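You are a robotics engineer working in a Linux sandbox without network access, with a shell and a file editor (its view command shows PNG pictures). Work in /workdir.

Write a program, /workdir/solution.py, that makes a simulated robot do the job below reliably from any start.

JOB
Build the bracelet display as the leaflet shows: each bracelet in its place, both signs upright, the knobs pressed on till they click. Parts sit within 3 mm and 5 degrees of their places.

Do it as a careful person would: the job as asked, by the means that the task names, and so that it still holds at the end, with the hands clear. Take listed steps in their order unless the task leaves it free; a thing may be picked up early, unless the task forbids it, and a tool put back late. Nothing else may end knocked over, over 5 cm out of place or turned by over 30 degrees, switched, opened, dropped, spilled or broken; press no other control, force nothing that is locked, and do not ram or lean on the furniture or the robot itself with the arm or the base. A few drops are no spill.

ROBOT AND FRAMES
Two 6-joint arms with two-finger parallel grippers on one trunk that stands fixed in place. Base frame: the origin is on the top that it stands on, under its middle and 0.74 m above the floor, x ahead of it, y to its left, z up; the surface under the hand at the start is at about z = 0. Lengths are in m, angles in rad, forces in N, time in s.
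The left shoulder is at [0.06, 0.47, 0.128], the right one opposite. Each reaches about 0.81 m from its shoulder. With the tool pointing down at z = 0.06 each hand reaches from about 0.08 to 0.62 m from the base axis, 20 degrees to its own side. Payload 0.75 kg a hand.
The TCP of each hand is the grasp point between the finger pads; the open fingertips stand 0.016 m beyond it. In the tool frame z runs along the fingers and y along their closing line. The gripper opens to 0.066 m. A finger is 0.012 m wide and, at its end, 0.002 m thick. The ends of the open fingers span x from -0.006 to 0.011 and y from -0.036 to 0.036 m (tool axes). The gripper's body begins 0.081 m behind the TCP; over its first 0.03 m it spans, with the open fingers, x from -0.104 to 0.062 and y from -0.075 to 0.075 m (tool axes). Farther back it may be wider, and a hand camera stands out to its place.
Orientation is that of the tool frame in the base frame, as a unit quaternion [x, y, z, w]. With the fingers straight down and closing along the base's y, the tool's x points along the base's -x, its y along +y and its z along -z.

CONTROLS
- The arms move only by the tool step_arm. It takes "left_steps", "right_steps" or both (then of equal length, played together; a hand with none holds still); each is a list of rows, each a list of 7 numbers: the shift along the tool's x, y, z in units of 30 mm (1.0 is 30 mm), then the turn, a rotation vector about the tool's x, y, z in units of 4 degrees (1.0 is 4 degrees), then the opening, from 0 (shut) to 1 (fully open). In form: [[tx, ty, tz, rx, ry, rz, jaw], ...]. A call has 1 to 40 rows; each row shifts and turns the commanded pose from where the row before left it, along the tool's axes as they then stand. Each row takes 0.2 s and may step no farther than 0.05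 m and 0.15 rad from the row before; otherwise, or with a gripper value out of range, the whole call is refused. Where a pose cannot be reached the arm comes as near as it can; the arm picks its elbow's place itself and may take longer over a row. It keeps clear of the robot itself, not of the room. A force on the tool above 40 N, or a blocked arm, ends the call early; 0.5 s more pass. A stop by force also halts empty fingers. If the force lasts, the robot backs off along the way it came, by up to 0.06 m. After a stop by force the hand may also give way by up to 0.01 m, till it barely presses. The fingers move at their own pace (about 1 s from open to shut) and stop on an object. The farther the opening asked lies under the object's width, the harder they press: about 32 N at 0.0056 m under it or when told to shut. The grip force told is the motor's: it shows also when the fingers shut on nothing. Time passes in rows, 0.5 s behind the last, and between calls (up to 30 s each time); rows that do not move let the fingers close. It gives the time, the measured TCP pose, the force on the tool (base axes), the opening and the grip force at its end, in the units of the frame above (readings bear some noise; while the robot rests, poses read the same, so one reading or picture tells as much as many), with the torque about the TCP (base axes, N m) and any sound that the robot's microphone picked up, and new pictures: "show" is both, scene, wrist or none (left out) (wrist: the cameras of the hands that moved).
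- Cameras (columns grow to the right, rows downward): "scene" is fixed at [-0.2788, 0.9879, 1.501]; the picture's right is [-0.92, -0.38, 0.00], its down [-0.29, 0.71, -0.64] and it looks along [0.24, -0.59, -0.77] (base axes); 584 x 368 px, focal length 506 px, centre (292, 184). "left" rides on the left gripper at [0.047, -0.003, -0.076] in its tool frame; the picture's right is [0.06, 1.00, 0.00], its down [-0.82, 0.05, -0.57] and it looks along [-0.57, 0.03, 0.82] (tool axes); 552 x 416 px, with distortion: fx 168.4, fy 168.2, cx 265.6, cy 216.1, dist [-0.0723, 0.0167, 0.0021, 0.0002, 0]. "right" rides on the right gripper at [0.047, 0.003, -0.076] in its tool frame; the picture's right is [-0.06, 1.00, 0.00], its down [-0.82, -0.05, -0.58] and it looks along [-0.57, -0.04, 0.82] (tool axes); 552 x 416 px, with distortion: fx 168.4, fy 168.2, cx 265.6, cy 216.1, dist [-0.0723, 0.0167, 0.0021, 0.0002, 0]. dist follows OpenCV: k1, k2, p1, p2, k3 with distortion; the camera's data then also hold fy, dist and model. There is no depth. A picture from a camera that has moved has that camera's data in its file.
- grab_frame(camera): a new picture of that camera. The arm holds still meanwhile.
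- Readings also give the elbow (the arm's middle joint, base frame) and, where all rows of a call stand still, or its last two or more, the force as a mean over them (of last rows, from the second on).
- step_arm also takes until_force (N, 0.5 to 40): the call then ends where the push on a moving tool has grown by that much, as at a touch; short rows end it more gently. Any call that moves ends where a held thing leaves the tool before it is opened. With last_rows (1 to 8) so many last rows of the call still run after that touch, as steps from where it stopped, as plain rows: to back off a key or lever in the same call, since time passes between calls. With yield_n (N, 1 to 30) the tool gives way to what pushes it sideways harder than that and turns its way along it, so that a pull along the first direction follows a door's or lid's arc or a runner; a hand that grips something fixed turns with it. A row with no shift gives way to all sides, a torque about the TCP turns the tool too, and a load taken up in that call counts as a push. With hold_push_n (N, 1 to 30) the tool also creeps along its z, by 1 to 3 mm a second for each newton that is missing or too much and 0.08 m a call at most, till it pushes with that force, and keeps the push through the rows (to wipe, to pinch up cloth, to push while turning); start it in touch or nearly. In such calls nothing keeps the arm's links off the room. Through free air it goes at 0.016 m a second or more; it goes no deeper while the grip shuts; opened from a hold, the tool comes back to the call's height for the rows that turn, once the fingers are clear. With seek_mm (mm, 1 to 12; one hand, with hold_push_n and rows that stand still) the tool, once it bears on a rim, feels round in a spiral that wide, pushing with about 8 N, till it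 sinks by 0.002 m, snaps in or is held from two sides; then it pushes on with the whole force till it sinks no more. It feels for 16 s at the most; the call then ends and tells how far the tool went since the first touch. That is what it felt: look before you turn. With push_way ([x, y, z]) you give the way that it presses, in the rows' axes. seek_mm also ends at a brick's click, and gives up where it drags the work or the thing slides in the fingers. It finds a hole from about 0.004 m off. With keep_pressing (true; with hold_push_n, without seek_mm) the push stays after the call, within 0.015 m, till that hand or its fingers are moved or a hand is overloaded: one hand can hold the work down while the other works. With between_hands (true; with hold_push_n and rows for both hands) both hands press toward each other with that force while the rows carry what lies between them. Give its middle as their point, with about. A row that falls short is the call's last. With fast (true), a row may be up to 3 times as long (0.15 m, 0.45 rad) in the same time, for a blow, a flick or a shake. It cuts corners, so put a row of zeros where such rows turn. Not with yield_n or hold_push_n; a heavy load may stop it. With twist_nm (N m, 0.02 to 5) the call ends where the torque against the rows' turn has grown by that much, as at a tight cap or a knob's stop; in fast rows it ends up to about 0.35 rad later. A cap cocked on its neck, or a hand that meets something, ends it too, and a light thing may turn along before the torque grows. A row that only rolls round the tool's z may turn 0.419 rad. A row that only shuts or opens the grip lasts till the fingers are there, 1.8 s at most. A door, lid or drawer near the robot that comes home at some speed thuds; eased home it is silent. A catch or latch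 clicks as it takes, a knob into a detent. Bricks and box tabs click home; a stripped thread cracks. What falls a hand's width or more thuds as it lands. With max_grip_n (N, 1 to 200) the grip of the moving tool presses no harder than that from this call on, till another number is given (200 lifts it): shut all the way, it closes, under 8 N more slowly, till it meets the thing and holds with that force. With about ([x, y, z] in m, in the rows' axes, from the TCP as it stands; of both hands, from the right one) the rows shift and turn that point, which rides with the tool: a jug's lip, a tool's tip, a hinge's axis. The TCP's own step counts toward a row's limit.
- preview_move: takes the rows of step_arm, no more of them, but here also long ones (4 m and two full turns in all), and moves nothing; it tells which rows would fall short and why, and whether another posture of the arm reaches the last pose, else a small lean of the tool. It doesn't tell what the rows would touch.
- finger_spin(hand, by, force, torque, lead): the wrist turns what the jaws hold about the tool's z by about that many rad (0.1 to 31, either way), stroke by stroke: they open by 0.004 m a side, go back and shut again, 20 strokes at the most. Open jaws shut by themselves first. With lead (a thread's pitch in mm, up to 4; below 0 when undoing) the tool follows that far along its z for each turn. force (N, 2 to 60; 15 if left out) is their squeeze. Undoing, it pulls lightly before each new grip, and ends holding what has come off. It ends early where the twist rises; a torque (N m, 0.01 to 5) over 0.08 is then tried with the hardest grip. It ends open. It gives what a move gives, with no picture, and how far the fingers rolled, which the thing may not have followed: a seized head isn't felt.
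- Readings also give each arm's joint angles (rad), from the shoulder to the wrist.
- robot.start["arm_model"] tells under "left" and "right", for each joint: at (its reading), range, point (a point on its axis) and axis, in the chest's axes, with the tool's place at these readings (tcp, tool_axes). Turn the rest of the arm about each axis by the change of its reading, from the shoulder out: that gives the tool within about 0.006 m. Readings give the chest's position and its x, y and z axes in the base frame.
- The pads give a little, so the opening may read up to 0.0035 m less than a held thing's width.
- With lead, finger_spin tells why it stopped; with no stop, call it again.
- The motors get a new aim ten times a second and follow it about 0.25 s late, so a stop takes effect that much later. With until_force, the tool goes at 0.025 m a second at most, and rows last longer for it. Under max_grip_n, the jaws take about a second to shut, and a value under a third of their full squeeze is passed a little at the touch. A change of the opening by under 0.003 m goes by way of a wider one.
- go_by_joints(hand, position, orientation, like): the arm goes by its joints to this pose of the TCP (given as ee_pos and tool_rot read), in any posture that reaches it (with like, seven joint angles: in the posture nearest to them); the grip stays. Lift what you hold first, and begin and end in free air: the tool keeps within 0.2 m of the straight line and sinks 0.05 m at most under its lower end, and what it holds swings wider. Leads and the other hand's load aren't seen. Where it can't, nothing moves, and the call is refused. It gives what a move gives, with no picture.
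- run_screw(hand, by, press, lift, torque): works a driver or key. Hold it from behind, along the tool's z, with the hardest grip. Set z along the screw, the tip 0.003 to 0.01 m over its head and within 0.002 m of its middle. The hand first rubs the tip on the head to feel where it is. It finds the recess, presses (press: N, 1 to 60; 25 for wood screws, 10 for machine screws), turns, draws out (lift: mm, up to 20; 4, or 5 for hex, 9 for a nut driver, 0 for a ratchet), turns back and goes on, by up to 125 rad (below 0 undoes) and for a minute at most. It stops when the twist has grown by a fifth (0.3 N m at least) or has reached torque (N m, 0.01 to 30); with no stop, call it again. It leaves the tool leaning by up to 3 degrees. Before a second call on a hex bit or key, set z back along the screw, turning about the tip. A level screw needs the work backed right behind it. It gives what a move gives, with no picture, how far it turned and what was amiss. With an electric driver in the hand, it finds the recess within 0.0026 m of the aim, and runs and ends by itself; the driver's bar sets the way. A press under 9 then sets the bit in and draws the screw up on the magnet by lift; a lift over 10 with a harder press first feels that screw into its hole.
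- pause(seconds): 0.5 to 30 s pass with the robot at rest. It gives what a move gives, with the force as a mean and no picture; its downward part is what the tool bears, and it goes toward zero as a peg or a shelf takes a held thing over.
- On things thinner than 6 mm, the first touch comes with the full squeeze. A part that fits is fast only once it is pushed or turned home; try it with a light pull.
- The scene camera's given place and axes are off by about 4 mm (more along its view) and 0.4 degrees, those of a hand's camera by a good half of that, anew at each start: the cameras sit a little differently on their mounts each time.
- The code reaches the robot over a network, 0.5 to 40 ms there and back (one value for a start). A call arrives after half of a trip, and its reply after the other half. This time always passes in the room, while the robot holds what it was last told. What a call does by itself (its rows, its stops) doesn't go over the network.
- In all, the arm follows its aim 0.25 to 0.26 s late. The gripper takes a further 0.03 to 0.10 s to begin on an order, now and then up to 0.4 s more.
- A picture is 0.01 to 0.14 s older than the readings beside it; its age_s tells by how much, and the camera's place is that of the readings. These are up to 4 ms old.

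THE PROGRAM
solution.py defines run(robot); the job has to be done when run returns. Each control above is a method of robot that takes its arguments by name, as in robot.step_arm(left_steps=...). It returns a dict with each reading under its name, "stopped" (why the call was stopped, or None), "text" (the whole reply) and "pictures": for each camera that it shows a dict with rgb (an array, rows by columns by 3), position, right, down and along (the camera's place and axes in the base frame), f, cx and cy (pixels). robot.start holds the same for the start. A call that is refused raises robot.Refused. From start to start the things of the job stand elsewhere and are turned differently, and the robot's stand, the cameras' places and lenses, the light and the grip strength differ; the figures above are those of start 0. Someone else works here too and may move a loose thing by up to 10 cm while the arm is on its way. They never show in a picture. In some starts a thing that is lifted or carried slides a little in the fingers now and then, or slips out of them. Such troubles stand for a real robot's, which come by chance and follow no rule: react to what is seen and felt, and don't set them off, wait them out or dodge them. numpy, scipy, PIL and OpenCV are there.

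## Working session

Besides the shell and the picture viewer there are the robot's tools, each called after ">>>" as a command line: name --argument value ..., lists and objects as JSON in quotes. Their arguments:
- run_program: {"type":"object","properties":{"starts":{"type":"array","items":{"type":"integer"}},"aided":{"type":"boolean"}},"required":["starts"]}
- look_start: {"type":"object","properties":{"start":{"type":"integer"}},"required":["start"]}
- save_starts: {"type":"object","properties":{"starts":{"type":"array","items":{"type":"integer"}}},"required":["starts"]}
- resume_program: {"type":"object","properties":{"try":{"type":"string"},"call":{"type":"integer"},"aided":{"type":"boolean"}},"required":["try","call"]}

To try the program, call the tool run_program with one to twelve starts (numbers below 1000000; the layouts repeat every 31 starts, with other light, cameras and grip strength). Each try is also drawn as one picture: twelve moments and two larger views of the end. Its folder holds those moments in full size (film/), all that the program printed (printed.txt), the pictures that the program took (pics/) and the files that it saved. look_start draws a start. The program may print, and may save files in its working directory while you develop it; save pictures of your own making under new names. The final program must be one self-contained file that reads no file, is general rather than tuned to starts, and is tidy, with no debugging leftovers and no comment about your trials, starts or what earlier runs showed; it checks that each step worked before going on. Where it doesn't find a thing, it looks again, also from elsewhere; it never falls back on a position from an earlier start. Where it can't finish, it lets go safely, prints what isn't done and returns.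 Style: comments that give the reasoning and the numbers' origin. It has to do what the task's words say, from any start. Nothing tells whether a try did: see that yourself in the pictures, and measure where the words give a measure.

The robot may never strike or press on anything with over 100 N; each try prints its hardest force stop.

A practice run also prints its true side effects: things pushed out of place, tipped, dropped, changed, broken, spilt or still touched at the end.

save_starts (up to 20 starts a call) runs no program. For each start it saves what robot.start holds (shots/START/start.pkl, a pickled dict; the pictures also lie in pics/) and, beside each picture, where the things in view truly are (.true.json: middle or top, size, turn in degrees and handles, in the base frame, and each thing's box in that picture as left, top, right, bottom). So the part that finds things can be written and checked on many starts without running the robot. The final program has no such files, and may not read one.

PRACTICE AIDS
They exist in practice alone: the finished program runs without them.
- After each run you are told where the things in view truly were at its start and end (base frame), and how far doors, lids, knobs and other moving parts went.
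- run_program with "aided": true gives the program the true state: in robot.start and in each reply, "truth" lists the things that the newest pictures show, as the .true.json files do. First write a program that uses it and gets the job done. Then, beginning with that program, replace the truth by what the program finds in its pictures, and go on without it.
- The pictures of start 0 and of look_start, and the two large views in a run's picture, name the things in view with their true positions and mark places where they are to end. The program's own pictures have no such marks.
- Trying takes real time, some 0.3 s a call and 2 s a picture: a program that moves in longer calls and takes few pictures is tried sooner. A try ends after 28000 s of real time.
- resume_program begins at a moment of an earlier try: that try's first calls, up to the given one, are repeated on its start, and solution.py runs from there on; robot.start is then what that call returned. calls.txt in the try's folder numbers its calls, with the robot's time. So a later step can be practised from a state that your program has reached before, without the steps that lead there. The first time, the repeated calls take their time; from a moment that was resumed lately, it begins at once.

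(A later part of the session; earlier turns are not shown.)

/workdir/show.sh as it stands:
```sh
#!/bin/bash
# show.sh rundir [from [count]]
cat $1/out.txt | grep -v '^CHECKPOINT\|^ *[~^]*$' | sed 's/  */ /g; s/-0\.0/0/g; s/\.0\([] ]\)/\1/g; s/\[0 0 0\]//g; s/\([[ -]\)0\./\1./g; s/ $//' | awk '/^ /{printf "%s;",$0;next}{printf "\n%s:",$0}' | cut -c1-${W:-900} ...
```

>>> run_program --starts '[1,6,10,12,27]' --aided true

```text
start 1: the program ran to its end; ended at 1062 s after 865 calls; force stops 0; side effects: none; picture: runs/023_start1/film.png
truly, at the start (base frame, m): display base middle [0.36, -0.08, 0.022], turned -90.0 degrees; display roll middle [0.331, 0.099, 0.049], turned -128.0 degrees; display roll middle [0.395, -0.488, 0.049], turned -115.0 degrees; purple bracelet middle [0.204, -0.208, 0.009], turned 177.0 degrees; teal bracelet middle [0.152, 0.125, 0.009], turned 76.0 degrees; pink bracelet middle [0.312, -0.274, 0.009], turned 80.0 degrees; yellow bracelet middle [0.363, 0.237, 0.009], turned -69.0 degrees; white bracelet middle [0.464, 0.107, 0.009], turned -1.0 degrees; grey bracelet middle [0.262, -0.474, 0.009], turned -71.0 degrees; top bar middle [0.162, -0.035, 0.02], turned 94.0 degrees; header sign middle [0.197, -0.332, 0.035], turned -113.0 degrees; price sign middle [0.142, -0.309, 0.03], turned -113.0 degrees; brass knob middle [0.522, 0.17, 0.011], turned 114.0 degrees; brass knob middle [0.468, 0.033, 0.011], turned 40.0 degrees; hand crank middle [0.404, 0.32, 0.031], turned -180.0 degrees; bar rest middle [0.196, -0.089, 0.006], turned -66.0 degrees
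truly, at the end (base frame, m): display base middle [0.36, -0.08, 0.022], turned -90.0 degrees; display roll middle [0.374, -0.017, 0.071], turned -138.0 degrees; display roll middle [0.374, -0.142, 0.071], turned -113.0 degrees; purple bracelet middle [0.372, -0.018, 0.031], turned -155.0 degrees; teal bracelet middle [0.371, -0.141, 0.031], turned 155.0 degrees; pink bracelet middle [0.372, -0.018, 0.049], turned 180.0 degrees; yellow bracelet middle [0.371, -0.143, 0.049], turned -180.0 degrees; white bracelet middle [0.371, -0.017, 0.067], turned 155.0 degrees; grey bracelet middle [0.371, -0.144, 0.067], turned -154.0 degrees; top bar middle [0.375, -0.079, 0.11], turned -90.0 degrees; header sign middle [0.374, -0.08, 0.135], turned 90.0 degrees; price sign middle [0.316, -0.08, 0.042], turned 90.0 degrees; brass knob middle [0.374, -0.017, 0.121], turned 43.0 degrees; brass knob middle [0.374, -0.142, 0.121], turned -112.0 degrees; cover plate middle [0.26, 0.397, 0.013], turned -90.0 degrees; cord hook middle [0.39, 0.425, 0.029], turned -90.0 degrees

start 6: the program ran to its end; ended at 907 s after 566 calls; force stops 0; side effects: none; picture: runs/023_start6/film.png
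truly, at the start (base frame, m): display base middle [0.385, -0.048, 0.022], turned -125.0 degrees; display roll middle [0.492, 0.243, 0.049], turned 49.0 degrees; display roll middle [0.412, -0.464, 0.049], turned -138.0 degrees; purple bracelet middle [0.054, -0.173, 0.009], turned 36.0 degrees; teal bracelet middle [0.104, 0.254, 0.009], turned -94.0 degrees; pink bracelet middle [0.464, -0.29, 0.009], turned -7.0 degrees; yellow bracelet middle [0.331, 0.159, 0.009], turned -12.0 degrees; white bracelet middle [0.228, 0.163, 0.009], turned 92.0 degrees; grey bracelet middle [0.289, -0.264, 0.009], turned 105.0 degrees; top bar middle [0.105, 0.075, 0.01], turned -98.0 degrees; header sign middle [0.203, -0.357, 0.035], turned -82.0 degrees; price sign middle [0.143, -0.365, 0.03], turned -82.0 degrees; brass knob middle [0.449, 0.143, 0.011], turned 46.0 degrees; brass knob middle [0.133, -0.047, 0.011], turned 96.0 degrees; hand crank middle [0.404, 0.32, 0.031], turned -180.0 degrees; cord hook middle [0.39, 0.375, 0.029], turned -90.0 degrees
truly, at the end (base frame, m): display base middle [0.385, -0.048, 0.022], turned -126.0 degrees; display roll middle [0.433, -0.006, 0.071], turned 52.0 degrees; display roll middle [0.361, -0.106, 0.071], turned -177.0 degrees; purple bracelet middle [0.43, -0.005, 0.031], turned 170.0 degrees; teal bracelet middle [0.36, -0.104, 0.031], turned 120.0 degrees; pink bracelet middle [0.43, -0.004, 0.049], turned 145.0 degrees; yellow bracelet middle [0.358, -0.103, 0.049], turned 143.0 degrees; white bracelet middle [0.431, -0.004, 0.067], turned 120.0 degrees; grey bracelet middle [0.289, -0.264, 0.009], turned 105.0 degrees; top bar middle [0.105, 0.075, 0.01], turned -98.0 degrees; header sign middle [0.203, -0.357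, 0.035], turned -82.0 degrees; price sign middle [0.143, -0.365, 0.03], turned -82.0 degrees; brass knob middle [0.449, 0.143, 0.011], turned 46.0 degrees; brass knob middle [0.133, -0.047, 0.011], turned 96.0 degrees; cover plate middle [0.26, 0.397, 0.013], turned -90.0 degrees; cord hook middle [0.39, 0.425, 0.029], turned -90.0 degrees

start 10: the program ran to its end; ended at 854 s after 519 calls; force stops 0; side effects: none; picture: runs/023_start10/film.png
truly, at the start (base frame, m): display base middle [0.393, -0.067, 0.022], turned 1.0 degrees; display roll middle [0.467, 0.248, 0.049], turned -164.0 degrees; display roll middle [0.446, -0.357, 0.049], turned -96.0 degrees; purple bracelet middle [0.088, -0.33, 0.009], turned 113.0 degrees; teal bracelet middle [0.203, 0.084, 0.009], turned -43.0 degrees; pink bracelet middle [0.376, -0.207, 0.009], turned -46.0 degrees; yellow bracelet middle [0.467, 0.096, 0.009], turned -96.0 degrees; white bracelet middle [0.357, 0.101, 0.009], turned -128.0 degrees; grey bracelet middle [0.364, -0.341, 0.009], turned -66.0 degrees; top bar middle [0.161, -0.102, 0.01], turned -91.0 degrees; header sign middle [0.268, -0.303, 0.035], turned -93.0 degrees; price sign middle [0.208, -0.3, 0.03], turned -93.0 degrees; brass knob middle [0.137, 0.257, 0.011], turned -119.0 degrees; brass knob middle [0.256, 0.179, 0.011], turned 55.0 degrees; sign holder middle [0.238, -0.301, 0.01], turned -93.0 degrees; hand crank middle [0.404, 0.32, 0.031], turned -180.0 degrees
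truly, at the end (base frame, m): display base middle [0.393, -0.067, 0.022], turned 1.0 degrees; display roll middle [0.455, -0.052, 0.071], turned 94.0 degrees; display roll middle [0.331, -0.055, 0.071], turned -2.0 degrees; purple bracelet middle [0.332, -0.057, 0.031], turned -63.0 degrees; teal bracelet middle [0.452, -0.055, 0.031], turned -116.0 degrees; pink bracelet middle [0.331, -0.057, 0.049], turned -88.0 degrees; yellow bracelet middle [0.456, -0.056, 0.049], turned -89.0 degrees; white bracelet middle [0.33, -0.057, 0.067], turned -113.0 degrees; grey bracelet middle [0.364, -0.341, 0.009], turned -66.0 degrees; top bar middle [0.161, -0.102, 0.01], turned -91.0 degrees; header sign middle [0.268, -0.303, 0.035], turned -93.0 degrees; price sign middle [0.208, -0.3, 0.03], turned -93.0 degrees; brass knob middle [0.137, 0.257, 0.011], turned -119.0 degrees; brass knob middle [0.256, 0.179, 0.011], turned 55.0 degrees; cover plate middle [0.26, 0.397, 0.013], turned -90.0 degrees; cord hook middle [0.39, 0.425, 0.029], turned -90.0 degrees

start 12: the program ran to its end; ended at 962 s after 728 calls; force stops 0; side effects: none; picture: runs/023_start12/film.png
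truly, at the start (base frame, m): display base middle [0.378, -0.14, 0.022], turned -175.0 degrees; display roll middle [0.073, -0.117, 0.049], turned -176.0 degrees; display roll middle [0.197, -0.459, 0.049], turned 99.0 degrees; purple bracelet middle [0.096, -0.336, 0.009], turned -167.0 degrees; teal bracelet middle [0.261, 0.015, 0.009], turned -107.0 degrees; pink bracelet middle [0.373, -0.289, 0.009], turned -48.0 degrees; yellow bracelet middle [0.448, 0.002, 0.009], turned 70.0 degrees; white bracelet middle [0.512, 0.114, 0.009], turned 97.0 degrees; grey bracelet middle [0.378, -0.48, 0.009], turned -19.0 degrees; top bar middle [0.12, 0.081, 0.01], turned -12.0 degrees; header sign middle [0.261, -0.359, 0.035], turned -96.0 degrees; price sign middle [0.201, -0.353, 0.03], turned -96.0 degrees; brass knob middle [0.336, 0.071, 0.011], turned 74.0 degrees; brass knob middle [0.334, 0.005, 0.011], turned -162.0 degrees; hand crank middle [0.404, 0.22, 0.031], turned -180.0 degrees; cord hook middle [0.39, 0.275, 0.029], turned -90.0 degrees
truly, at the end (base frame, m): display base middle [0.378, -0.14, 0.022], turned -175.0 degrees; display roll middle [0.441, -0.149, 0.071], turned 103.0 degrees; display roll middle [0.317, -0.159, 0.071], turned 10.0 degrees; purple bracelet middle [0.442, -0.147, 0.031], turned 118.0 degrees; teal bracelet middle [0.318, -0.154, 0.031], turned 69.0 degrees; pink bracelet middle [0.441, -0.146, 0.049], turned 93.0 degrees; yellow bracelet middle [0.318, -0.154, 0.049], turned 94.0 degrees; white bracelet middle [0.442, -0.146, 0.067], turned 70.0 degrees; grey bracelet middle [0.317, -0.156, 0.067], turned 120.0 degrees; top bar middle [0.379, -0.154, 0.11], turned -176.0 degrees; header sign middle [0.379, -0.154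, 0.138], turned 5.0 degrees; price sign middle [0.375, -0.096, 0.042], turned 5.0 degrees; brass knob middle [0.441, -0.149, 0.121], turned 23.0 degrees; brass knob middle [0.317, -0.159, 0.121], turned 142.0 degrees; sign holder middle [0.23, -0.356, 0.01], turned -96.0 degrees; twister base middle [0.315, 0.54, 0.029], turned -90.0 degrees

start 27: the program ran to its end; ended at 811 s after 559 calls; force stops 0; side effects: none; picture: runs/023_start27/film.png
truly, at the start (base frame, m): display base middle [0.355, -0.027, 0.022], turned 85.0 degrees; display roll middle [0.265, 0.197, 0.049], turned -77.0 degrees; display roll middle [0.237, -0.188, 0.049], turned 147.0 degrees; purple bracelet middle [0.128, -0.215, 0.009], turned 21.0 degrees; teal bracelet middle [0.169, 0.138, 0.009], turned 115.0 degrees; pink bracelet middle [0.379, -0.334, 0.009], turned -8.0 degrees; yellow bracelet middle [0.571, 0.184, 0.009], turned 1.0 degrees; white bracelet middle [0.401, 0.206, 0.009], turned -178.0 degrees; grey bracelet middle [0.519, -0.345, 0.009], turned 5.0 degrees; top bar middle [0.129, -0.024, 0.01], turned -44.0 degrees; header sign middle [0.221, -0.366, 0.035], turned -72.0 degrees; price sign middle [0.164, -0.385, 0.03], turned -72.0 degrees; brass knob middle [0.494, -0.082, 0.011], turned -77.0 degrees; brass knob middle [0.474, 0.079, 0.011], turned 158.0 degrees; bar rest middle [0.224, -0.069, 0.006], turned -71.0 degrees; hand crank middle [0.404, 0.32, 0.031], turned -180.0 degrees
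truly, at the end (base frame, m): display base middle [0.355, -0.027, 0.022], turned 85.0 degrees; display roll middle [0.346, 0.036, 0.071], turned 134.0 degrees; display roll middle [0.336, -0.088, 0.071], turned -35.0 degrees; purple bracelet middle [0.339, -0.088, 0.031], turned 21.0 degrees; teal bracelet middle [0.35, 0.035, 0.031], turned -29.0 degrees; pink bracelet middle [0.339, -0.087, 0.049], turned -6.0 degrees; yellow bracelet middle [0.349, 0.034, 0.049], turned -5.0 degrees; white bracelet middle [0.338, -0.088, 0.067], turned -29.0 degrees; grey bracelet middle [0.519, -0.345, 0.009], turned 5.0 degrees; top bar middle [0.129, -0.024, 0.01], turned -44.0 degrees; header sign middle [0.221, -0.366, 0.035], turned -72.0 degrees; price sign middle [0.164, -0.385, 0.03], turned -72.0 degrees; brass knob middle [0.494, -0.082, 0.011], turned -77.0 degrees; brass knob middle [0.474, 0.079, 0.011], turned 158.0 degrees; cover plate middle [0.26, 0.397, 0.013], turned -90.0 degrees; sign holder middle [0.193, -0.376, 0.01], turned -72.0 degrees
```

```bash
cd /workdir; for s in 1 12; do W=700 ./show.sh runs/023_start$s; done; for s in 6 10 27; do grep -v '^ \|^CHECK' runs/023_start$s/out.txt | cut -c1-150 | tr '\n' ';'; echo; done
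```

```text
begin [8, 8] 1:
display c44 l g0 y285 l24 $0.1: look#1 .87 [.9 -.5 .4][0 .1 12.5] T[-1.1 1.3 .8];
display c49 l g0 y300 l24 $0.1: look#2 1.00 [-1.2 .7 0][0 .3 -4] T[-.2 .6 .8]; last#3 .99 [-.4 .3 .3][.1 0 .2]; held#4 .86 w34.3 [.7 .2 -.9][-.4 1.4 -.2]; held#5 .81 [-.1 -.2 0][0 -.3 0]; held#6 .84 [.3 .1 -.2][0 .3 0] T[-1.2 .4 .1]t1; base#7 .97 [-.1 -1.3 -.9]; settle [1.2 -.1 -.5]; feel 23 23 o14 9 4; release [.6 .4 1]; base#8 .97/0.99 [-.4 .9 -.6]; look#9 .98 [.2 1.1 -.3][0 .1 .2] T[-.9 -.2 1.1];
display c92 r g0 y30 l24 $0: look#10 .98 [.6 1.8 1.1][.1 .2 1] T[-3 -.4 .8]; last#11 1.00 [.2 -.3 .4][0 .1 .2]; held#12 .89 w34.3 [-.9 .4 -1.3][-.6 1.8 .1]; held#13 .88 [.2 0 -.5][0 .3 -.1]; held#14 .89 [.1 .1 .1][-.1 -.3 0] T[-1.6 -.4 -.6]t2; base#15 .97 [.3 .6 -.5]; feel 23 o19 15 11 7 3; release [.4 -.1 1.4]; base#16 .92/0.97 [.3 .6 -.4]; look#17 .97 [.4 .1 -.1][-.1 0 0] T[0 .4 .7];
purple c125 r g0 y165 l24 $2.3: look#18 .96 [.4 .2 0][0 0 -2.6] T[.4 2.3 .1]y0; last#19 .92 [-2.3 1.5 0][0 0 -1.1]; held#20 w60.6; held#21 .85 [0 -.1 0]; held#22 .94 [.2 -.1 -.1] T[1.7 .6 0]y1; base#23 .95 [-.6 -.6 -.2]; held#24 .92 [.4 -.1 -.2] T[.2 1.1 .4]y1; base#25 .88 [.3 0 -1.4]; settle [.5 1.2 2.9]; release [.5 1.2 5.4]; base#26 .99/0.96 [0 -.3 0]; look#27 .91 [1.5 1.6 0][0 0 -.6] T[.2 .4 1.2]y1;
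purple c163 r g0 y165 l36 $4.6: base#28 .98/0.97 [0 -.1 .2]; look#29 .90 [.1 -.2 0][0 0 .1] T[.1 .5 1.5]y1; base#30 .89 [-.1 1.2 -.3]; held#31 w60.7  T[.1 1.4 1.5]y1; held#32 .96 [-.2 0 .1] T[.4 1.1 1.7]y1; base#33 .90 [-.1 -.5 -.8]; release [.2 .2 3.4]; base#34 .99/0.96 [.3 -.2 .1]; look#35 .93 [.5 -.2 0][0 0 -.1] T[.3 .3 .8]y0;
teal c195 r g0 y345 l24 $2.3: look#36 .88 [0 -1 0][0 0 .1] T[1.3 2.8 .8]y-0; last#37 .86 [-.1 -.4 0]; held#38 w60.7; held#39 .94 [.1 -.1 0]; held#40 .88 [.2 0 -.1] T[-.4 .4 -.2]y0t1; base#41 .95 [-.1 -.3 -1.4]; held#42 .90 [.8 0 -.4] T[-.5 .1 -1.8]y0; base#43 .72 [-1.9 .1 -1.3]; release [-.2 -.1 3.5]; base#44 .98/0.99 [3.3 -.5 .4]; look#45 .88 [.6 -.7 0][0 0 3.2] T[.1 .8 1.3]y-3;
teal c237 r g0 y225 l24 $4.9: base#46 .97/0.99 [-.5 0 .4]; look#47 .89 [-.1 -.2 0][0 0 .1] T[-.1 1.1 1.2]y-3; base#48 .99 [-1.1 1.5 .7]; held#49 w61  T[.8 1.1 .7]y-1; held#50 .97 [.3 .3 -.1] T[1 1.5 .6]y-2; base#51 1.00 [.4 -1.4 -.2]; release [.7 .1 3.1]; base#52 .95/0.98 [.6 .2 .7]; look#53 .87 [2.7 -.8 0][0 0 -1] T[-.5 .7 .9]y-0;
teal c269 r g0 y315 l36 $4.2: base#54 .95/0.99 [.2 -.2 .2]; look#55 .89 [0 0 -.3] T[-.3 .5 .5]y0; base#56 .95 [-.7 .9 .3]; held#57 w60.9  T[-.2 .7 -.1]y0; held#58 .97 [.7 -.1 -.5] T[-.4 1.8 0]y0; base#59 .84 [-.3 -.8 .7]; release [-.4 .2 2.1]; base#60 .96/0.99 [.8 -.1 .5]; look#61 .91 [-.1 .3 0][0 0 2.3] T[.6 .5 -.2]y-2;
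pink c299 r g0 y225 l12 $0.8: look#62 .92 [0 1 0][0 0 -.7] T[1 0 -.4]y0; last#63 .89 [-.2 .2 0][0 0 1.4]; held#64 w60.7; held#65 .94 [-.1 -.1 0]; held#66 .83 [0 .1 .5] T[.5 -.6 1.2]y-0t1; base#67 .95 [-1.4 .3 -.4]; held#68 .88 [.3 -.1 -.1] T[.9 .8 .4]y0t1; base#69 .80 [.1 -.5 0]; release [.2 -.3 3.8]; base#70 .97/0.99 [.6 .7 0]; look#71 .90 [1.2 -.6 0][0 0 -.6] T[.5 1.1 .2]y1;
yellow c338 l g0 y135 l0 $3.2 relay[240 0]: look#72 .86 [0 1.1 0][0 0 .7] T[0 .8 .8]y0; last#73 .81 [.1 -.4 0][0 0 -1.8]; held#74 w60.7; held#75 .90 [-.1 -.1 0]; held#76 .74 [-.1 -.1 0]; release [.1 -.1 .3];
yellow c363 r g0 y225 l0 $0.6: look#77 .86 [0 -1.2 0][0 0 -.3] T[.6 1.6 .7]y0; last#78 .86 [-.2 -.2 0][0 0 1.3]; held#79 w60.5; held#80 .85 [.1 -.1 0]; held#81 .89 [.1 .1 0] T[0 .1 -.1]y1; base#82 .96 [.3 -.3 .2]; held#83 .85 [.2 -.4 0] T[1.2 1.1 .2]y1t1; base#84 .91 [.2 .1 -.3]; release [-.2 .2 3]; base#85 .97/0.99 [.4 -.6 .3]; look#86 .81 [.2 -.4 0][0 0 .9] T[.2 .9 .6]y0;
white c403 l g0 y345 l12 $3.4 relay[240 0]: look#87 .88 [-.4 .8 0][0 0 -1.9] T[.9 -.6 .9]y-0; last#88 .65 [.4 -1 0]; held#89 w60.7; held#90 .84 [1.3 -.2 2.5][0 1.5 0]; held#91 .77 [.1 -.1 0]; release [-.4 -.2 1.4];
white c438 r g0 y225 l12 $0.8: look#92 .74 [-.2 -3.1 0][0 0 .9] T[.2 1.4 .6]y-0; settle [-1 -.3 -1.4]; last#93 .38 [1.1 -1.3 0][0 0 1.6]; held#94 w60.7; held#95 .86 [-.1 -.2 0]; held#96 .89 [-.4 .6 .6] T[2 -1.2 1.4]y-1; base#97 .96 [-.9 .2 .2]; held#98 .90 [-.3 0 .1] T[.8 -.3 .7]y-0; base#99 .95 [-.3 0 .4]; settle [-1 -.7 -1.8]; release [-1 -.7 .7]; base#100 .99/0.96 [.6 .6 .1]; look#101 .65 [-.6 -.8 0][0 0 -.1] T[.7 .9 0]y0;
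grey c490 r g0 y45 l0 $0.4: look#102 .96 [.4 -.1 0][0 0 -.2] T[-.8 .8 .8]y-0; last#103 .90 [-1 .5 0]; held#104 w60.7; held#105 .91 [.2 -.1 .5]; held#106 .85 [-.3 -.1 .5] T[.3 .2 .6]y-0; base#107 .97 [0 .1 -.6]; held#108 .86 [-.3 0 -.5][0 -1.5 0] T[0 .5 -1.2]y0t1; base#109 .96 [-.1 -1.7 -.7]; release [0 -.1 2.9]; base#110 .98/0.97 [.6 1.1 .5]; look#111 .75 [1.2 -2.1 0][0 0 -2.8] T[.4 1.5 .4]y4;
grey c523 r g0 y225 l0 $1.1: base#112 .96/1.00 [-.3 .4 .2]; look#113 .69 [-.1 -.3 0][0 0 -.9] T[.3 2 -.1]y5; base#114 .98 [0 .2 .4]; held#115 w61  T[1.5 1.1 -.1]y4; held#116 .92 [-.7 -.6 0] T[.7 1.1 -.3]y4t1; base#117 .95 [-.1 -.2 1.2]; release [.5 .4 3.7]; base#118 .99/0.99 [.3 -.3 .4]; look#119 .70 [2.3 -2.7 0][0 0 .1] T[-.2 2.5 -.9]y4;
grey c556 r g0 y135 l0 $0.6: base#120 .94/0.99 [.2 -.2 .3]; look#121 .68 [-.3 -.4 0][0 0 -.8] T[.2 2.6 -1]y5; base#122 .96 [-.4 .1 1]; held#123 w61.8  T[-1 -.5 -2.2]y6; held#124 .93 [.6 -.2 0] T[.6 -.2 -2.3]y6t1; base#125 .96 [-.7 .3 .9]; release [-.6 -.1 2]; base#126 .99/1.00 [.8 -.6 .4]; look#127 .83 [-.5 -.9 0][0 0 5.1] T[0 .6 -.7]y1;
grey c589 r g0 y165 l0 $0.5: base#128 .97/0.98 [-.1 .2 .6]; look#129 .81 [-.4 .2 0][0 0 .6] T[.4 .6 -.5]y0; base#130 .97 [-.9 -.8 -.8]; held#131 w60.7  T[1.2 -.5 -.6]y0; held#132 .97 [-.7 -.4 0] T[-.5 -.8 -.8]y0; base#133 .92 [.4 .9 .5]; release [.5 0 3.9]; base#134 .96/1.00 [.4 -.1 .5]; look#135 .81 [.1 -1.3 0][0 0 -.3] T[0 .3 -.1]y1;
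top c625 r g0 y0 l0 $0.3: look#136 .91 [.3 .1 .4][-.1 3.7 -.4] T[1.1 -.2 1]y0t7; last#137 .96 [0 .4 .2][.1 0 0]; held#138 .95 w11.6 [.6 -.2 -1.2][0 .3 0]; held#139 .92 [-.1 0 -.1]; held#140 .75 [-.3 0 1.7][-.1 .3 -.1] T[1 -.6 -.7]y-0; base#141 1.00 [-.8 .4 -.3]; feel 18 16 14 11 9 5; release [.1 -1 .9]; base#142 .99/0.98 [0 -.1 .1]; look#143 .74 [.5 -.9 1.3][.3 -.1 0] T[0 .9 -.5]y0;
brass c659 l g0 y180 l-24 $0.2: look#144 .96 [.9 .7 -1.1][0 0 -2.8] T[-1.4 .1 1.5]; last#145 .99 [-.6 .2 0][0 0 .1]; held#146 w20.5 [-.5 0 -.2]; held#147; held#148  T[.2 .2 -.8]t1; base#149 .86 [.2 .2 .3]; feel 7 3; release [-.4 .6 .2] snap;
brass c686 l g0 y105 l-24 $2.7 relay[120 0]: look#150 .89 [-.2 -.9 -.8][0 0 -1.4] T[-.7 .9 2.7]; settle [-1.8 .2 -2.8]; last#151 .90 [-.6 .5 0]; held#152 w20.4 [-.3 -.1 -.2]; held#153; held#154; release [-.5 1.1 -.2];
brass c713 r g0 y45 l-24 $0: look#155 .96 [-.6 1 -1.5][0 0 2] T[1.3 .6 3.5]; last#156 .99 [-.2 -.7 0][0 0 -.1]; held#157 w21 [-.3 -.2 -.1]; held#158; held#159  T[.8 .4 1.7]; base#160 .87 [.1 0 .1]; feel 8 8 o1; release [-1.1 -2.5 -1.1] snap;
price c738 r g1 y180 l-12 $2.9 relay[14 0]: look#161 .95 [1.4 .4 -.6] T[-.5 1.8 .9]y-0; last#162 .90 [-.7 -.8 -.1]; held#163 .79 w1.8 [-.7 -.3 -.2][.3 -.3 -.1]; held#164 .81 [.1 .1 -.1][-.2 .2 -.1]; held#165 .78 [0 -.1 -.3][0 .2 -.1] T[-.1 .7 1.1]y0t1; base#166 .86 [-.5 0 .1]; settle [.1 1.4 1]; feel 7 1; release [.8 .1 -.8];
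price c769 r g0 y90 l-12 $0.2: look#167 .89 [1.6 .1 -.5][0 .1 0] T[-1.7 .9 .5]y0; base#168 .88 [1.2 .2 -.3]; held#169 .98 w49.1 [-2.5 -.2 -.6][.1 -1.4 -.1] T[1.2 .2 .2]y-0; held#170 .74 [1 -.1 .4][0 3.8 .2] T[.9 .4 .1]y0; held#171 .88 [-1 0 1.5][.1 -2.5 -.3] T[.7 1.2 2.3]y-0t2; base#172 .83 [-.5 -.7 .9]; feel 8 5; release [1.1 1.7 3]; base#173 .92/0.81 [.3 .7 .4]; look#174 .93 [.8 3.7 1.7][7.4 .6 0] T[0 .6 1.2]y0t7;
price c805 r g0 y90 l-12 $0.1: base#175 .96/0.84 [-.1 -.1 .1]; look#176 .99 [-.3 0 -.1][0 0 .1] T[.2 .6 .9]y-0t7; base#177 .83 [-.5 -.2 1.1]; held#178 .62 w48.9 [.4 -.1 .1][.3 .5 -.9] T[.5 .2 1.5]y-1t8; held#179 .87 [-.7 0 1.8][-.4 -.2 .9] T[.5 0 3.1]y-0t8; held#180 .83 [-.2 -.1 .3][0 -.1 .1] T[-.2 .4 3.5]y0; base#181 .75 [.4 -.3 .5]; feel 8 4; release [-.3 .6 1.9]; base#182 .95/0.83 [-.1 .4 .3]; look#183 .98 [.4 .3 -1.1][0 0 -.5] T[.1 0 1]y1;
header c837 r g0 y180 l-12 $0.2: look#184 .98 [1.3 .8 -1.3][.1 .1 0] T[-.4 1.5 2]y1; last#185 1.00 [-.2 -.4 -.2][0 0 -.1]; held#186 1.00 w1.8 [0 .1 -.4][-.4 -.2 -.1]; held#187 .97 [-.6 0 -.2][0 -.9 0]; held#188 .96 [.5 .4 -.2][-.4 .9 -.1] T[.3 0 1.8]y-0t1; base#189 .86 [-1.1 .1 0]; feel 8 4; release [.9 .1 2.2]; base#190 .71/0.82 [.2 .3 .5]; look#191 .94 [0 .1 0][0 -.1 .4] T[.3 .5 .6]y-0;
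!! The display is built.:
END t 1062.4 cpu 99:
VERDICT disp 1.0/0/-0/0 disp .0/0/0/0 purp 1.5/0/0/0 teal .4/0/0/0 pink 1.0/0/0/0 yell 1.0/0/0/0 whit .4/0/0/0 grey .7/0/1/0 top 1.4/0/0/0 bras 1.0/0/-0/0 bras .0/0/-0/0 pric .5/0/0/0 head .0/0/0/0:


begin [8, 7] 1:
display c44 r g0 y105 l24 $0: look#1 .96 [-1.6 2.7 2.5][-.3 0 -2.3] T[.6 -.7 -2.2]; last#2 .99 [-.2 .5 -.2][-.1 0 .1]; held#3 .87 w34.2 [.6 0 1.1][-.1 .8 .1]; held#4 .88 [.1 0 .4][0 .2 0]; held#5 .87 [.2 -.1 .1][0 .5 0] T[.2 -1.9 -.4]t1; base#6 .97 [.2 1 -.1]; feel 22 17 12 8 4; release [-.4 .1 .8]; base#7 .85/0.99 [-.1 -.2 0]; look#8 .94 [-.4 0 .6][-.1 0 0] T[.3 -.8 .1];
display c83 r g0 y210 l24 $0.9: look#9 .99 [-1.4 .8 2.4][-.1 -.1 4] T[-1.1 1.4 -1]; last#10 .99 [.4 .2 .2][0 0 -.2]; held#11 .91 w34.8 [.6 0 -.7][0 .7 .6]; held#12 .89 [.1 0 -.2][0 .1 .1]; held#13 .88 [.2 .1 -.1][0 .2 0] T[.3 -1.3 -.5]t1; base#14 .85 [-1.8 1.9 -.3]; feel 22 16 11 6; release [0 .4 1.2]; base#15 .80/0.97 [-.1 .2 -.3]; look#16 .88 [-.1 -.2 1.7][-.1 .1 -.3] T[-.4 .9 -1];
purple c113 r g1 y210 l-24 $5.4 relay[100 -100]: look#17 .93 [-.2 1.6 0][0 0 .5] T[-1.8 1.1 2.8]y-1; last#18 .92 [-.5 .5 0][0 0 -.3]; held#19 w10.9; held#20 .70 [-2.7 .3 -1.2]; held#21 .59 [-1.6 .2 -.7]; release [-.4 1.4 .8];
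purple c139 r g0 y315 l24 $2.2: look#22 .91 [2.4 -1.4 0][0 0 6.8] T[-1.4 1.4 1.5]y-2; last#23 .87 [.9 .9 0]; held#24 w60.9; held#25 .87 [-1.4 -.1 .1]; held#26 .92 [-.5 .4 .2] T[.1 1.6 -.5]y-3t1; base#27 .91 [.3 -1.9 1.4]; held#28 .93 [.3 -.2 -.1] T[.1 .1 1.5]y-2; base#29 .68 [.6 .6 .2]; release [0 -.5 1.2]; base#30 .96/0.99 [.3 -.9 -.1]; look#31 .90 [-.2 -1.7 0][0 0 -2.2] T[-.1 -.6 -.3]y-0;
teal c182 r g0 y225 l24 $2.2: look#32 .80 [-.3 1.3 0][0 0 -2] T[1 .8 .2]y-1; last#33 .75 [-.1 -.4 0][0 0 3.9]; held#34 w61; held#35 .92 [-.5 .1 .2]; held#36 .83 [-.3 0 .1] T[1.1 -1 -.9]y-0t1; base#37 .99 [-.2 -.3 .1]; held#38 .81 [.6 .1 -.8] T[-.3 -2.6 -1.7]y-0; base#39 .91 [1 1.1 1.9]; release [.6 .3 2.8]; base#40 .87/0.95 [-.4 -.4 -.3]; look#41 .84 [1.5 -2.4 0][0 0 2.2] T[.2 .6 -1.4]y-3;
teal c219 r g0 y45 l36 $2.9: base#42 .83/0.99 [.3 -.1 -.3]; look#43 .81 [.2 -.1 0][0 0 -.9] T[.2 .6 -1.5]y-2; base#44 .85 [-2 2.1 .7]; held#45 w60.7  T[-1.4 -.1 -1.9]y-0; held#46 .99 [1.8 .1 -1.3] T[-1.8 2 -1.1]y-0t1; base#47 .85 [1.5 0 1.5]; release [-.3 .1 2]; base#48 .87/0.98 [.4 -2 -.4]; look#49 .83 [.1 -.3 0][0 0 .7] T[0 1.3 -1.3]y-2;
pink c243 r g0 y315 l12 $0.7: look#50 .89 [-.4 .7 0][0 0 .5] T[-.6 .2 -.3]y-1; last#51 .89 [.1 -.1 0][0 0 -.2]; held#52 w60.8; held#53 .92 [.2 -.1 0]; held#54 .82 [.2 .4 0] T[1.1 -1.7 -.5]y-1t1; base#55 .97 [-.8 -.1 1.1]; held#56 .92 [.4 -.1 -.1] T[-1.1 -1 1.8]y-1; base#57 .92 [.5 .4 .2]; release [0 -.2 1.8]; base#58 .98/0.98 [-.1 -.9 -.2]; look#59 .87 [1.2 -2.5 0][0 0 .8] T[-.6 .2 -.9]y-2;
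pink c285 r g0 y315 l12 $1.1: base#60 .97/0.99 [-.7 0 -.2]; look#61 .83 [-.4 -.2 0][0 0 .7] T[-.8 .3 -1]y-3; base#62 .88 [-.2 .5 1.1]; held#63 w61.3  T[-.5 -.2 -.9]y-3; held#64 .98 [.1 -.1 0] T[.7 .2 -1.1]y-3; base#65 .95 [.6 .5 .3]; release [-.1 -.5 3.4]; base#66 .95/0.99 [0 -1.1 .1]; look#67 .84 [1 -2.3 0][0 0 .3] T[-.4 .8 -.6]y-3;
yellow c316 r g0 y345 l24 $1.1: look#68 .77 [-.1 -.6 0][0 0 5.5] T[.8 -1.1 -.8]y-1; last#69 .75 [-.3 -.1 0]; held#70 w61.2; held#71 .91 [-.3 -.1 .1]; held#72 .90 [.2 0 -.1] T[1 .1 -.5]y-1; base#73 .96 [-.4 2.4 -.5]; held#74 .94 [.1 -.1 0] T[-.9 2.1 -1.8]y-1; base#75 .83 [.9 0 1.1]; release [.1 .5 3.4]; base#76 .93/0.99 [.6 -1.6 -.3]; look#77 .75 [2.3 -.8 0][0 0 3.6] T[-.4 1.8 -1]y-5;
white c361 l g1 y15 l-12 $3.4 relay[140 -40]: look#78 .64 [-.3 -.9 0][0 0 -.8] T[1 -.7 -.8]y-1; last#79 .35 [0 -1.4 0]; held#80 w8.3; held#81 .85 [-.9 .7 -.2]; held#82 .76 [-.2 .4 0]; settle [-.1 -.8 1.8]; release [.7 -1.3 2.8];
white c392 r g0 y345 l12 $0.5: look#83 .73 [1.9 .7 0][0 0 2.2] T[1.6 1.9 .9]y-0; last#84 .46 [-1.1 -.2 0]; held#85 w60.7; held#86 .87 [-.4 0 .1]; held#87 .89 [-.3 -.3 .1] T[.8 -1 .3]y-1; base#88 .96 [-1.8 -.3 .8]; held#89 .94 [-.6 .2 .1] T[-1.9 -2 1.6]y-0; base#90 .95 [.5 .3 .8]; release [-.7 .1 2.3]; base#91 .93/0.98 [.2 -.9 0]; look#92 .53 [-1.6 -1.5 0][0 0 -2] T[-.1 -.9 -1.1]y1;
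white c433 r g0 y315 l12 $0.6: base#93 .94/0.98 [-.1 .5 .2]; look#94 .51 [-.2 .1 0][0 0 .6] T[.1 -.6 -.9]y0; base#95 .97 [-.1 -.1 .2]; held#96 w60.8  T[.6 -.2 -.8]y0; held#97 .98 [-.7 -.1 .1] T[-1 -.4 -.4]y0; base#98 .98 [.5 .1 -.2]; release [0 -.1 2.5]; base#99 .95/1.00 [-.3 -.4 .1]; look#100 .54 [.5 -1 0][0 0 .1] T[-.6 -.1 .1]y-0;
grey c467 r g0 y165 l0 $0.4: look#101 .87 [-1.2 .8 0][0 0 -1.3] T[-3 -1 1.1]y0; last#102 .76 [.5 .2 0][0 0 -.2]; held#103 w60.6; held#104 .95 [.4 -.2 0]; held#105 .77 [.8 -.2 -.5] T[.7 -.6 -.3]y0; base#106 .99 [.1 .2 .3]; held#107 .90 [-.5 -.3 0] T[.6 -.1 -.5]y0t1; base#108 .95 [.1 .9 .4]; release [.2 .6 2]; base#109 .97/0.99 [.6 -.6 -.3]; look#110 .69 [2.1 -1.3 0][0 0 .9] T[-.1 1.6 -.3]y-1;
top c502 r g0 y180 l0 $0.4: look#111 .88 [-1.3 1.1 -.8][-1.3 .6 .1] T[2.1 1.6 .5]y-1; last#112 .93 [-.2 .1 .5][0 0 -.1]; held#113 .95 w12.1 [.6 -.7 .2][.6 .2 -.1]; held#114 .95 [0 .1 .3][.2 -.2 -.1]; held#115 .87 [-.1 0 0][.2 0 0] T[1.5 -.4 -1.1]y-0t1; base#116 .99 [-1.3 -.4 -.2]; settle [1.3 -1.6 .6]; feel 19 15 11 11 o7 4; release [-.5 .7 2.2]; base#117 .99/0.99 [-.6 0 .2]; look#118 .76 [-1 .3 .2][0 -.1 0] T[.3 .4 .9]y0;
brass c539 r g0 y255 l-24 $0.2: look#119 .92 [-1.4 .4 -.8][0 0 -3.5] T[0 -1 -.5]; last#120 .94 [-.2 .2 0]; settle [-1.3 -1.8 -1.5]; held#121 w21.1 [-.2 -.1 -.1]; held#122; held#123  T[-.7 0 .3]t1; base#124 .93 [1.2 -.1 .7]; feel 8 9 o9 o9 o9 o2; release [.3 -1.8 -.5] snap;
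brass c580 r g0 y210 l-24 $0: look#125 .97 [-1.1 .3 -.9][0 0 .9] T[-.2 -.6 1.2]; last#126 .97 [-.1 .2 0][0 0 .2]; held#127 w20.8 [-.5 -.1 -.2]; held#128; held#129  T[-1.7 .2 .1]; base#130 .88 [0 .4 .2]; feel 9 4; release [.1 -.2 .4] snap;
price c611 r g0 y270 l12 $0.4: look#131 .85 [2.3 1.7 -1.4][0 .1 -.1] T[-4.6 0 3.9]y-0; last#132 .68 [-.3 .1 -.3][0 0 .4]; held#133 .44 w48.7 [-.4 0 0][0 .3 0]; held#134 .77 [-1.4 .1 -2.5][-.3 -1.5 .3]; held#135 1.00 [0 -.2 .4][.1 .6 0] T[1.2 -.5 -.2]y-1t1; base#136 .94 [-.2 -.6 -.5]; feel 9 9 o6; release [2.2 .8 5.6]; base#137 .79/0.93 [-.2 0 -.8]; look#138 .93 [3.2 -.3 2.1][-.4 -6.9 .4] T[-.1 0 .5]y-0t7;
price c643 r g0 y270 l12 $0.5: base#139 .73/0.93 [.2 0 -.6]; look#140 1.00 [.4 0 .1][0 0 -.1] T[-.3 0 .7]y-0t7; base#141 .94 [.3 .4 -.7]; held#142 .73 w48.9 [-1.5 .3 .2][-.4 -1.5 -.4] T[-.1 .4 .6]y-1t7; held#143 .90 [1 -.3 .1][.2 1.6 .3] T[-.1 .2 1.4]y-0t7; held#144 .98 [.2 -.1 -.4][0 .1 0] T[-.1 .2 .5]y-0t1; base#145 .93 [-.2 -.1 -.3]; feel 5; release [.3 -.5 -1.1]; base#146 .71/0.90 [-.1 -.6 -.7]; look#147 1.00 [.1 .3 -.3][0 0 .3] T[.7 -1 -.3]y-0;
header c680 r g0 y180 l0 $0.1: look#148 .92 [0 1 1.4][.1 0 0] T[-1.3 -1.2 -2.1]y-0; last#149 .89 [-.1 -.2 -.1]; settle [.8 .2 1.9]; held#150 .92 w1.7 [-.5 0 .4][0 -.2 0]; held#151 .86 [-.6 .2 -2.7][-.1 -.4 -.2]; held#152 .88 [-.3 -.5 3.5][.3 -.3 0] T[-1.4 -1.1 .5]y-0t1; base#153 .93 [-.9 .8 -1.2]; feel 12 o9 6; release [1.6 1.1 5.5]; base#154 .80/0.89 [-.3 -.4 -.5]; look#155 .90 [1.9 .1 2.7][.5 -5 .2] T[0 0 1.1]y-0t5;
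header c721 r g0 y180 l0 $0.1: base#156 .78/0.89 [.4 -.2 -.6]; look#157 .95 [.2 0 -.2] T[0 -.1 1.2]y-0t5;
!! The display is built.:
END t 962.4 cpu 107:
VERDICT disp .5/0/-0/0 disp .6/0/0/0 purp 2.7/0/-2/0 teal 2.6/0/-1/0 pink .5/0/-2/0 yell 2.5/0/-1/0 whit .3/0/0/0 grey 1.3/0/0/0 top .2/0/-1/0 bras .5/0/0/0 bras .6/0/0/0 pric .9/0/0/0 head .2/0/0/5:

begin [8, 8] 1;display c44 l g0 y300 l36 $0.3 ;display c83 r g0 y30 l24 $0.0 ;purple c120 r g0 y195 l24 $2.8 ;purple c159 l g0 y165 l36 $4.1 ;teal c181 l g0 y45 l0 $4.7 relay[180.0 40.0];teal c212 r g0 y315 l24 $2.2 ;teal c258 r g0 y225 l36 $2.7 ;pink c288 r g0 y315 l24 $1.5 ;yellow c320 l g0 y165 l36 $2.3 ;yellow c354 r g0 y345 l0 $1.2 ;white c380 l g0 y165 l24 $1.3 ;!! white bracelet: it isn't where it was;!! find white bracelet False;!! find white bracelet False;!! find white bracelet False;!! find white bracelet False;!! find white bracelet [290.6 -279.8 0.0] T[134.7 274.1 57.1]y120;white c438 r g0 y0 l-36 $inf ;!! white bracelet: no grasp is in reach and clear;!! find white bracelet False;!! find white bracelet False;!! find white bracelet [291.2 -280.0 0.0] T[134.1 274.3 57.1]y120;white c456 r g0 y0 l-36 $inf ;!! white bracelet: no grasp is in reach and clear;!! find white bracelet False;!! find white bracelet False;!! find white bracelet [291.4 -280.0 0.0] T[133.9 274.3 57.1]y120;white c474 r g0 y0 l-36 $inf ;!! white bracelet: no grasp is in reach and clear;!! find white bracelet False;!! find white bracelet False;!! find white bracelet [291.0 -279.8 0.0] T[134.3 274.1 57.1]y120;white c492 r g0 y0 l-36 $inf ;!! white bracelet: no grasp is in reach and clear;!! find white bracelet False;!! find white bracelet False;!! find white bracelet [291.2 -280.0 0.0] T[134.1 274.3 57.1]y120;white c510 r g0 y0 l-36 $inf ;!! white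 bracelet: no grasp is in reach and clear;!! find white bracelet False;!! find white bracelet False;!! find white bracelet [291.2 -280.4 0.0] T[134.1 274.7 57.1]y120;white c528 r g0 y0 l-36 $inf ;!! white bracelet: no grasp is in reach and clear;!! find white bracelet False;!! find white bracelet False;!! find white bracelet [291.2 -279.8 0.0] T[134.1 274.1 57.1]y120;white c546 r g0 y0 l-36 $inf ;!! white bracelet: no grasp is in reach and clear;!! find white bracelet False;!! find white bracelet False;!! find white bracelet [291.2 -279.4 0.0] T[134.1 273.7 57.1]y120;white c564 r g0 y0 l-36 $inf ;!! white bracelet: no grasp is in reach and clear;!! Giving up: the white bracelet won't go into its place.;!! Not done: white bracelet, grey bracelet, top bar, brass knob, brass knob, price sign, header sign;END t 907.1 cpu 162;VERDICT disp 0.2/0/-0/0 disp 1.2/0/-0/0 purp 0.6/0/1/0 teal 1.6/0/1/0 pink 0.5/0/1/0 yell 1.7/0/-1/0 whit 0.6/0/1/0 grey 175.2/-58/-64/0 top  319.5/-1;
begin [8, 8] 2;display c56 r g0 y285 l24 $0.0 ;display c92 l g0 y45 l36 $0.6 ;purple c128 r g2 y345 l-36 $5.8 relay[100.0 -260.0];!! purple bracelet: the fingers are held up;purple c146 r g2 y345 l-24 $5.6 relay[100.0 -260.0];purple c167 r g0 y135 l24 $2.2 ;teal c204 r g0 y165 l24 $2.5 ;teal c241 r g0 y195 l36 $4.5 ;pink c246 r g0 y135 l12 $0.7 ;yellow c277 l g0 y15 l36 $2.1 ;yellow c320 r g0 y165 l24 $2.2 ;white c326 l g0 y45 l24 $1.1 ;!! white bracelet: it isn't where it was;!! find white bracelet False;!! find white bracelet False;!! find white bracelet False;!! find white bracelet False;!! find white bracelet [369.2 -349.4 0.0] T[-42.1 293.3 57.9]y-112;white c391 r g0 y0 l-36 $inf ;!! white bracelet: no grasp is in reach and clear;!! find white bracelet False;!! find white bracelet False;!! find white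 bracelet [370.2 -349.2 0.0] T[-43.1 293.1 57.9]y-112;white c409 r g0 y0 l-36 $inf ;!! white bracelet: no grasp is in reach and clear;!! find white bracelet False;!! find white bracelet False;!! find white bracelet [369.8 -349.0 0.0] T[-42.7 292.9 57.9]y-112;white c427 r g0 y0 l-36 $inf ;!! white bracelet: no grasp is in reach and clear;!! find white bracelet False;!! find white bracelet False;!! find white bracelet [369.4 -349.8 0.0] T[-42.3 293.7 57.9]y-112;white c445 r g0 y0 l-36 $inf ;!! white bracelet: no grasp is in reach and clear;!! find white bracelet False;!! find white bracelet False;!! find white bracelet [369.8 -348.8 0.0] T[-42.7 292.7 57.9]y-112;white c463 r g0 y0 l-36 $inf ;!! white bracelet: no grasp is in reach and clear;!! find white bracelet False;!! find white bracelet False;!! find white bracelet [369.4 -349.6 0.0] T[-42.3 293.5 57.9]y-112;white c481 r g0 y0 l-36 $inf ;!! white bracelet: no grasp is in reach and clear;!! find white bracelet False;!! find white bracelet False;!! find white bracelet [370.4 -349.8 0.0] T[-43.3 293.7 57.9]y-112;white c499 r g0 y0 l-36 $inf ;!! white bracelet: no grasp is in reach and clear;!! find white bracelet False;!! find white bracelet False;!! find white bracelet [369.4 -349.4 0.0] T[-42.3 293.3 57.9]y-112;white c517 r g0 y0 l-36 $inf ;!! white bracelet: no grasp is in reach and clear;!! Giving up: the white bracelet won't go into its place.;!! Not done: white bracelet, grey bracelet, top bar, brass knob, brass knob, price sign, header sign;END t 853.6 cpu 193;VERDICT disp 0.9/0/-0/0 disp 0.3/0/0/0 purp 0.3/0/1/0 teal 1.5/0/-2/0 pink 0.2/0/1/0 yell 1.6/0/0/0 whit 0.4/0/1/0 grey 300.7/-58/-2/0 top  236.9/-100;
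begin [8, 8] 1;display c44 r g0 y180 l24 $0.0 ;display c79 l g0 y90 l24 $0.0 ;purple c115 r g0 y345 l24 $2.2 ;purple c156 r g0 y135 l24 $14.9 ;teal c187 l g0 y315 l24 $2.2 ;teal c232 l g0 y45 l24 $8.7 ;pink c262 r g0 y45 l0 $0.6 ;pink c304 r g0 y45 l0 $1.5 ;yellow c330 l g0 y315 l36 $11.5 ;yellow c361 r g0 y45 l24 $1.4 ;white c367 l g0 y345 l24 $1.8 ;!! white bracelet: it isn't where it was;!! find white bracelet [409.0 199.7 0.0] T[-1.8 0.3 0.6]y-0;white c388 l g0 y345 l24 $1.9 ;!! white bracelet: it isn't where it was;!! find white bracelet [408.6 199.7 0.0] T[-1.4 0.3 0.6]y0;white c404 l g0 y345 l24 $1.9 ;!! white bracelet: it isn't where it was;!! find white bracelet False;!! find white bracelet False;!! find white bracelet False;!! find white bracelet False;!! find white bracelet [513.2 -364.2 0.0];white c467 r g0 y0 l-36 $inf ;!! white bracelet: no grasp is in reach and clear;!! find white bracelet False;!! find white bracelet False;!! find white bracelet [513.6 -363.8 0.0];white c485 r g0 y0 l-36 $inf ;!! white bracelet: no grasp is in reach and clear;!! find white bracelet False;!! find white bracelet False;!! find white bracelet [513.2 -364.0 0.0];white c503 r g0 y0 l-36 $inf ;!! white bracelet: no grasp is in reach and clear;!! find white bracelet False;!! find white bracelet False;!! find white bracelet [513.4 -363.8 0.0];white c521 r g0 y0 l-36 $inf ;!! white bracelet: no grasp is in reach and clear;!! find white bracelet False;!! find white bracelet False;!! find white bracelet [513.8 -363.8 0.0];white c539 r g0 y0 l-36 $inf ;!! white bracelet: no grasp is in reach and clear;!! find white bracelet False;!! find white bracelet False;!! find white bracelet [513.0 -364.0 0.0];white c557 r g0 y0 l-36 $inf ;!! white bracelet: no grasp is in reach and clear;!! Giving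 up: the white bracelet won't go into its place.;!! Not done: white bracelet, grey bracelet, top bar, brass knob, brass knob, price sign, header sign;END t 810.8 cpu 89;VERDICT disp 0.6/0/-0/0 disp 0.5/0/0/0 purp 1.6/0/1/0 teal 1.0/0/1/0 pink 0.9/0/-1/0 yell 1.8/0/0/0 whit 1.0/0/1/0 grey 417.2/-58/-15/0 top  212.1/-10;
```

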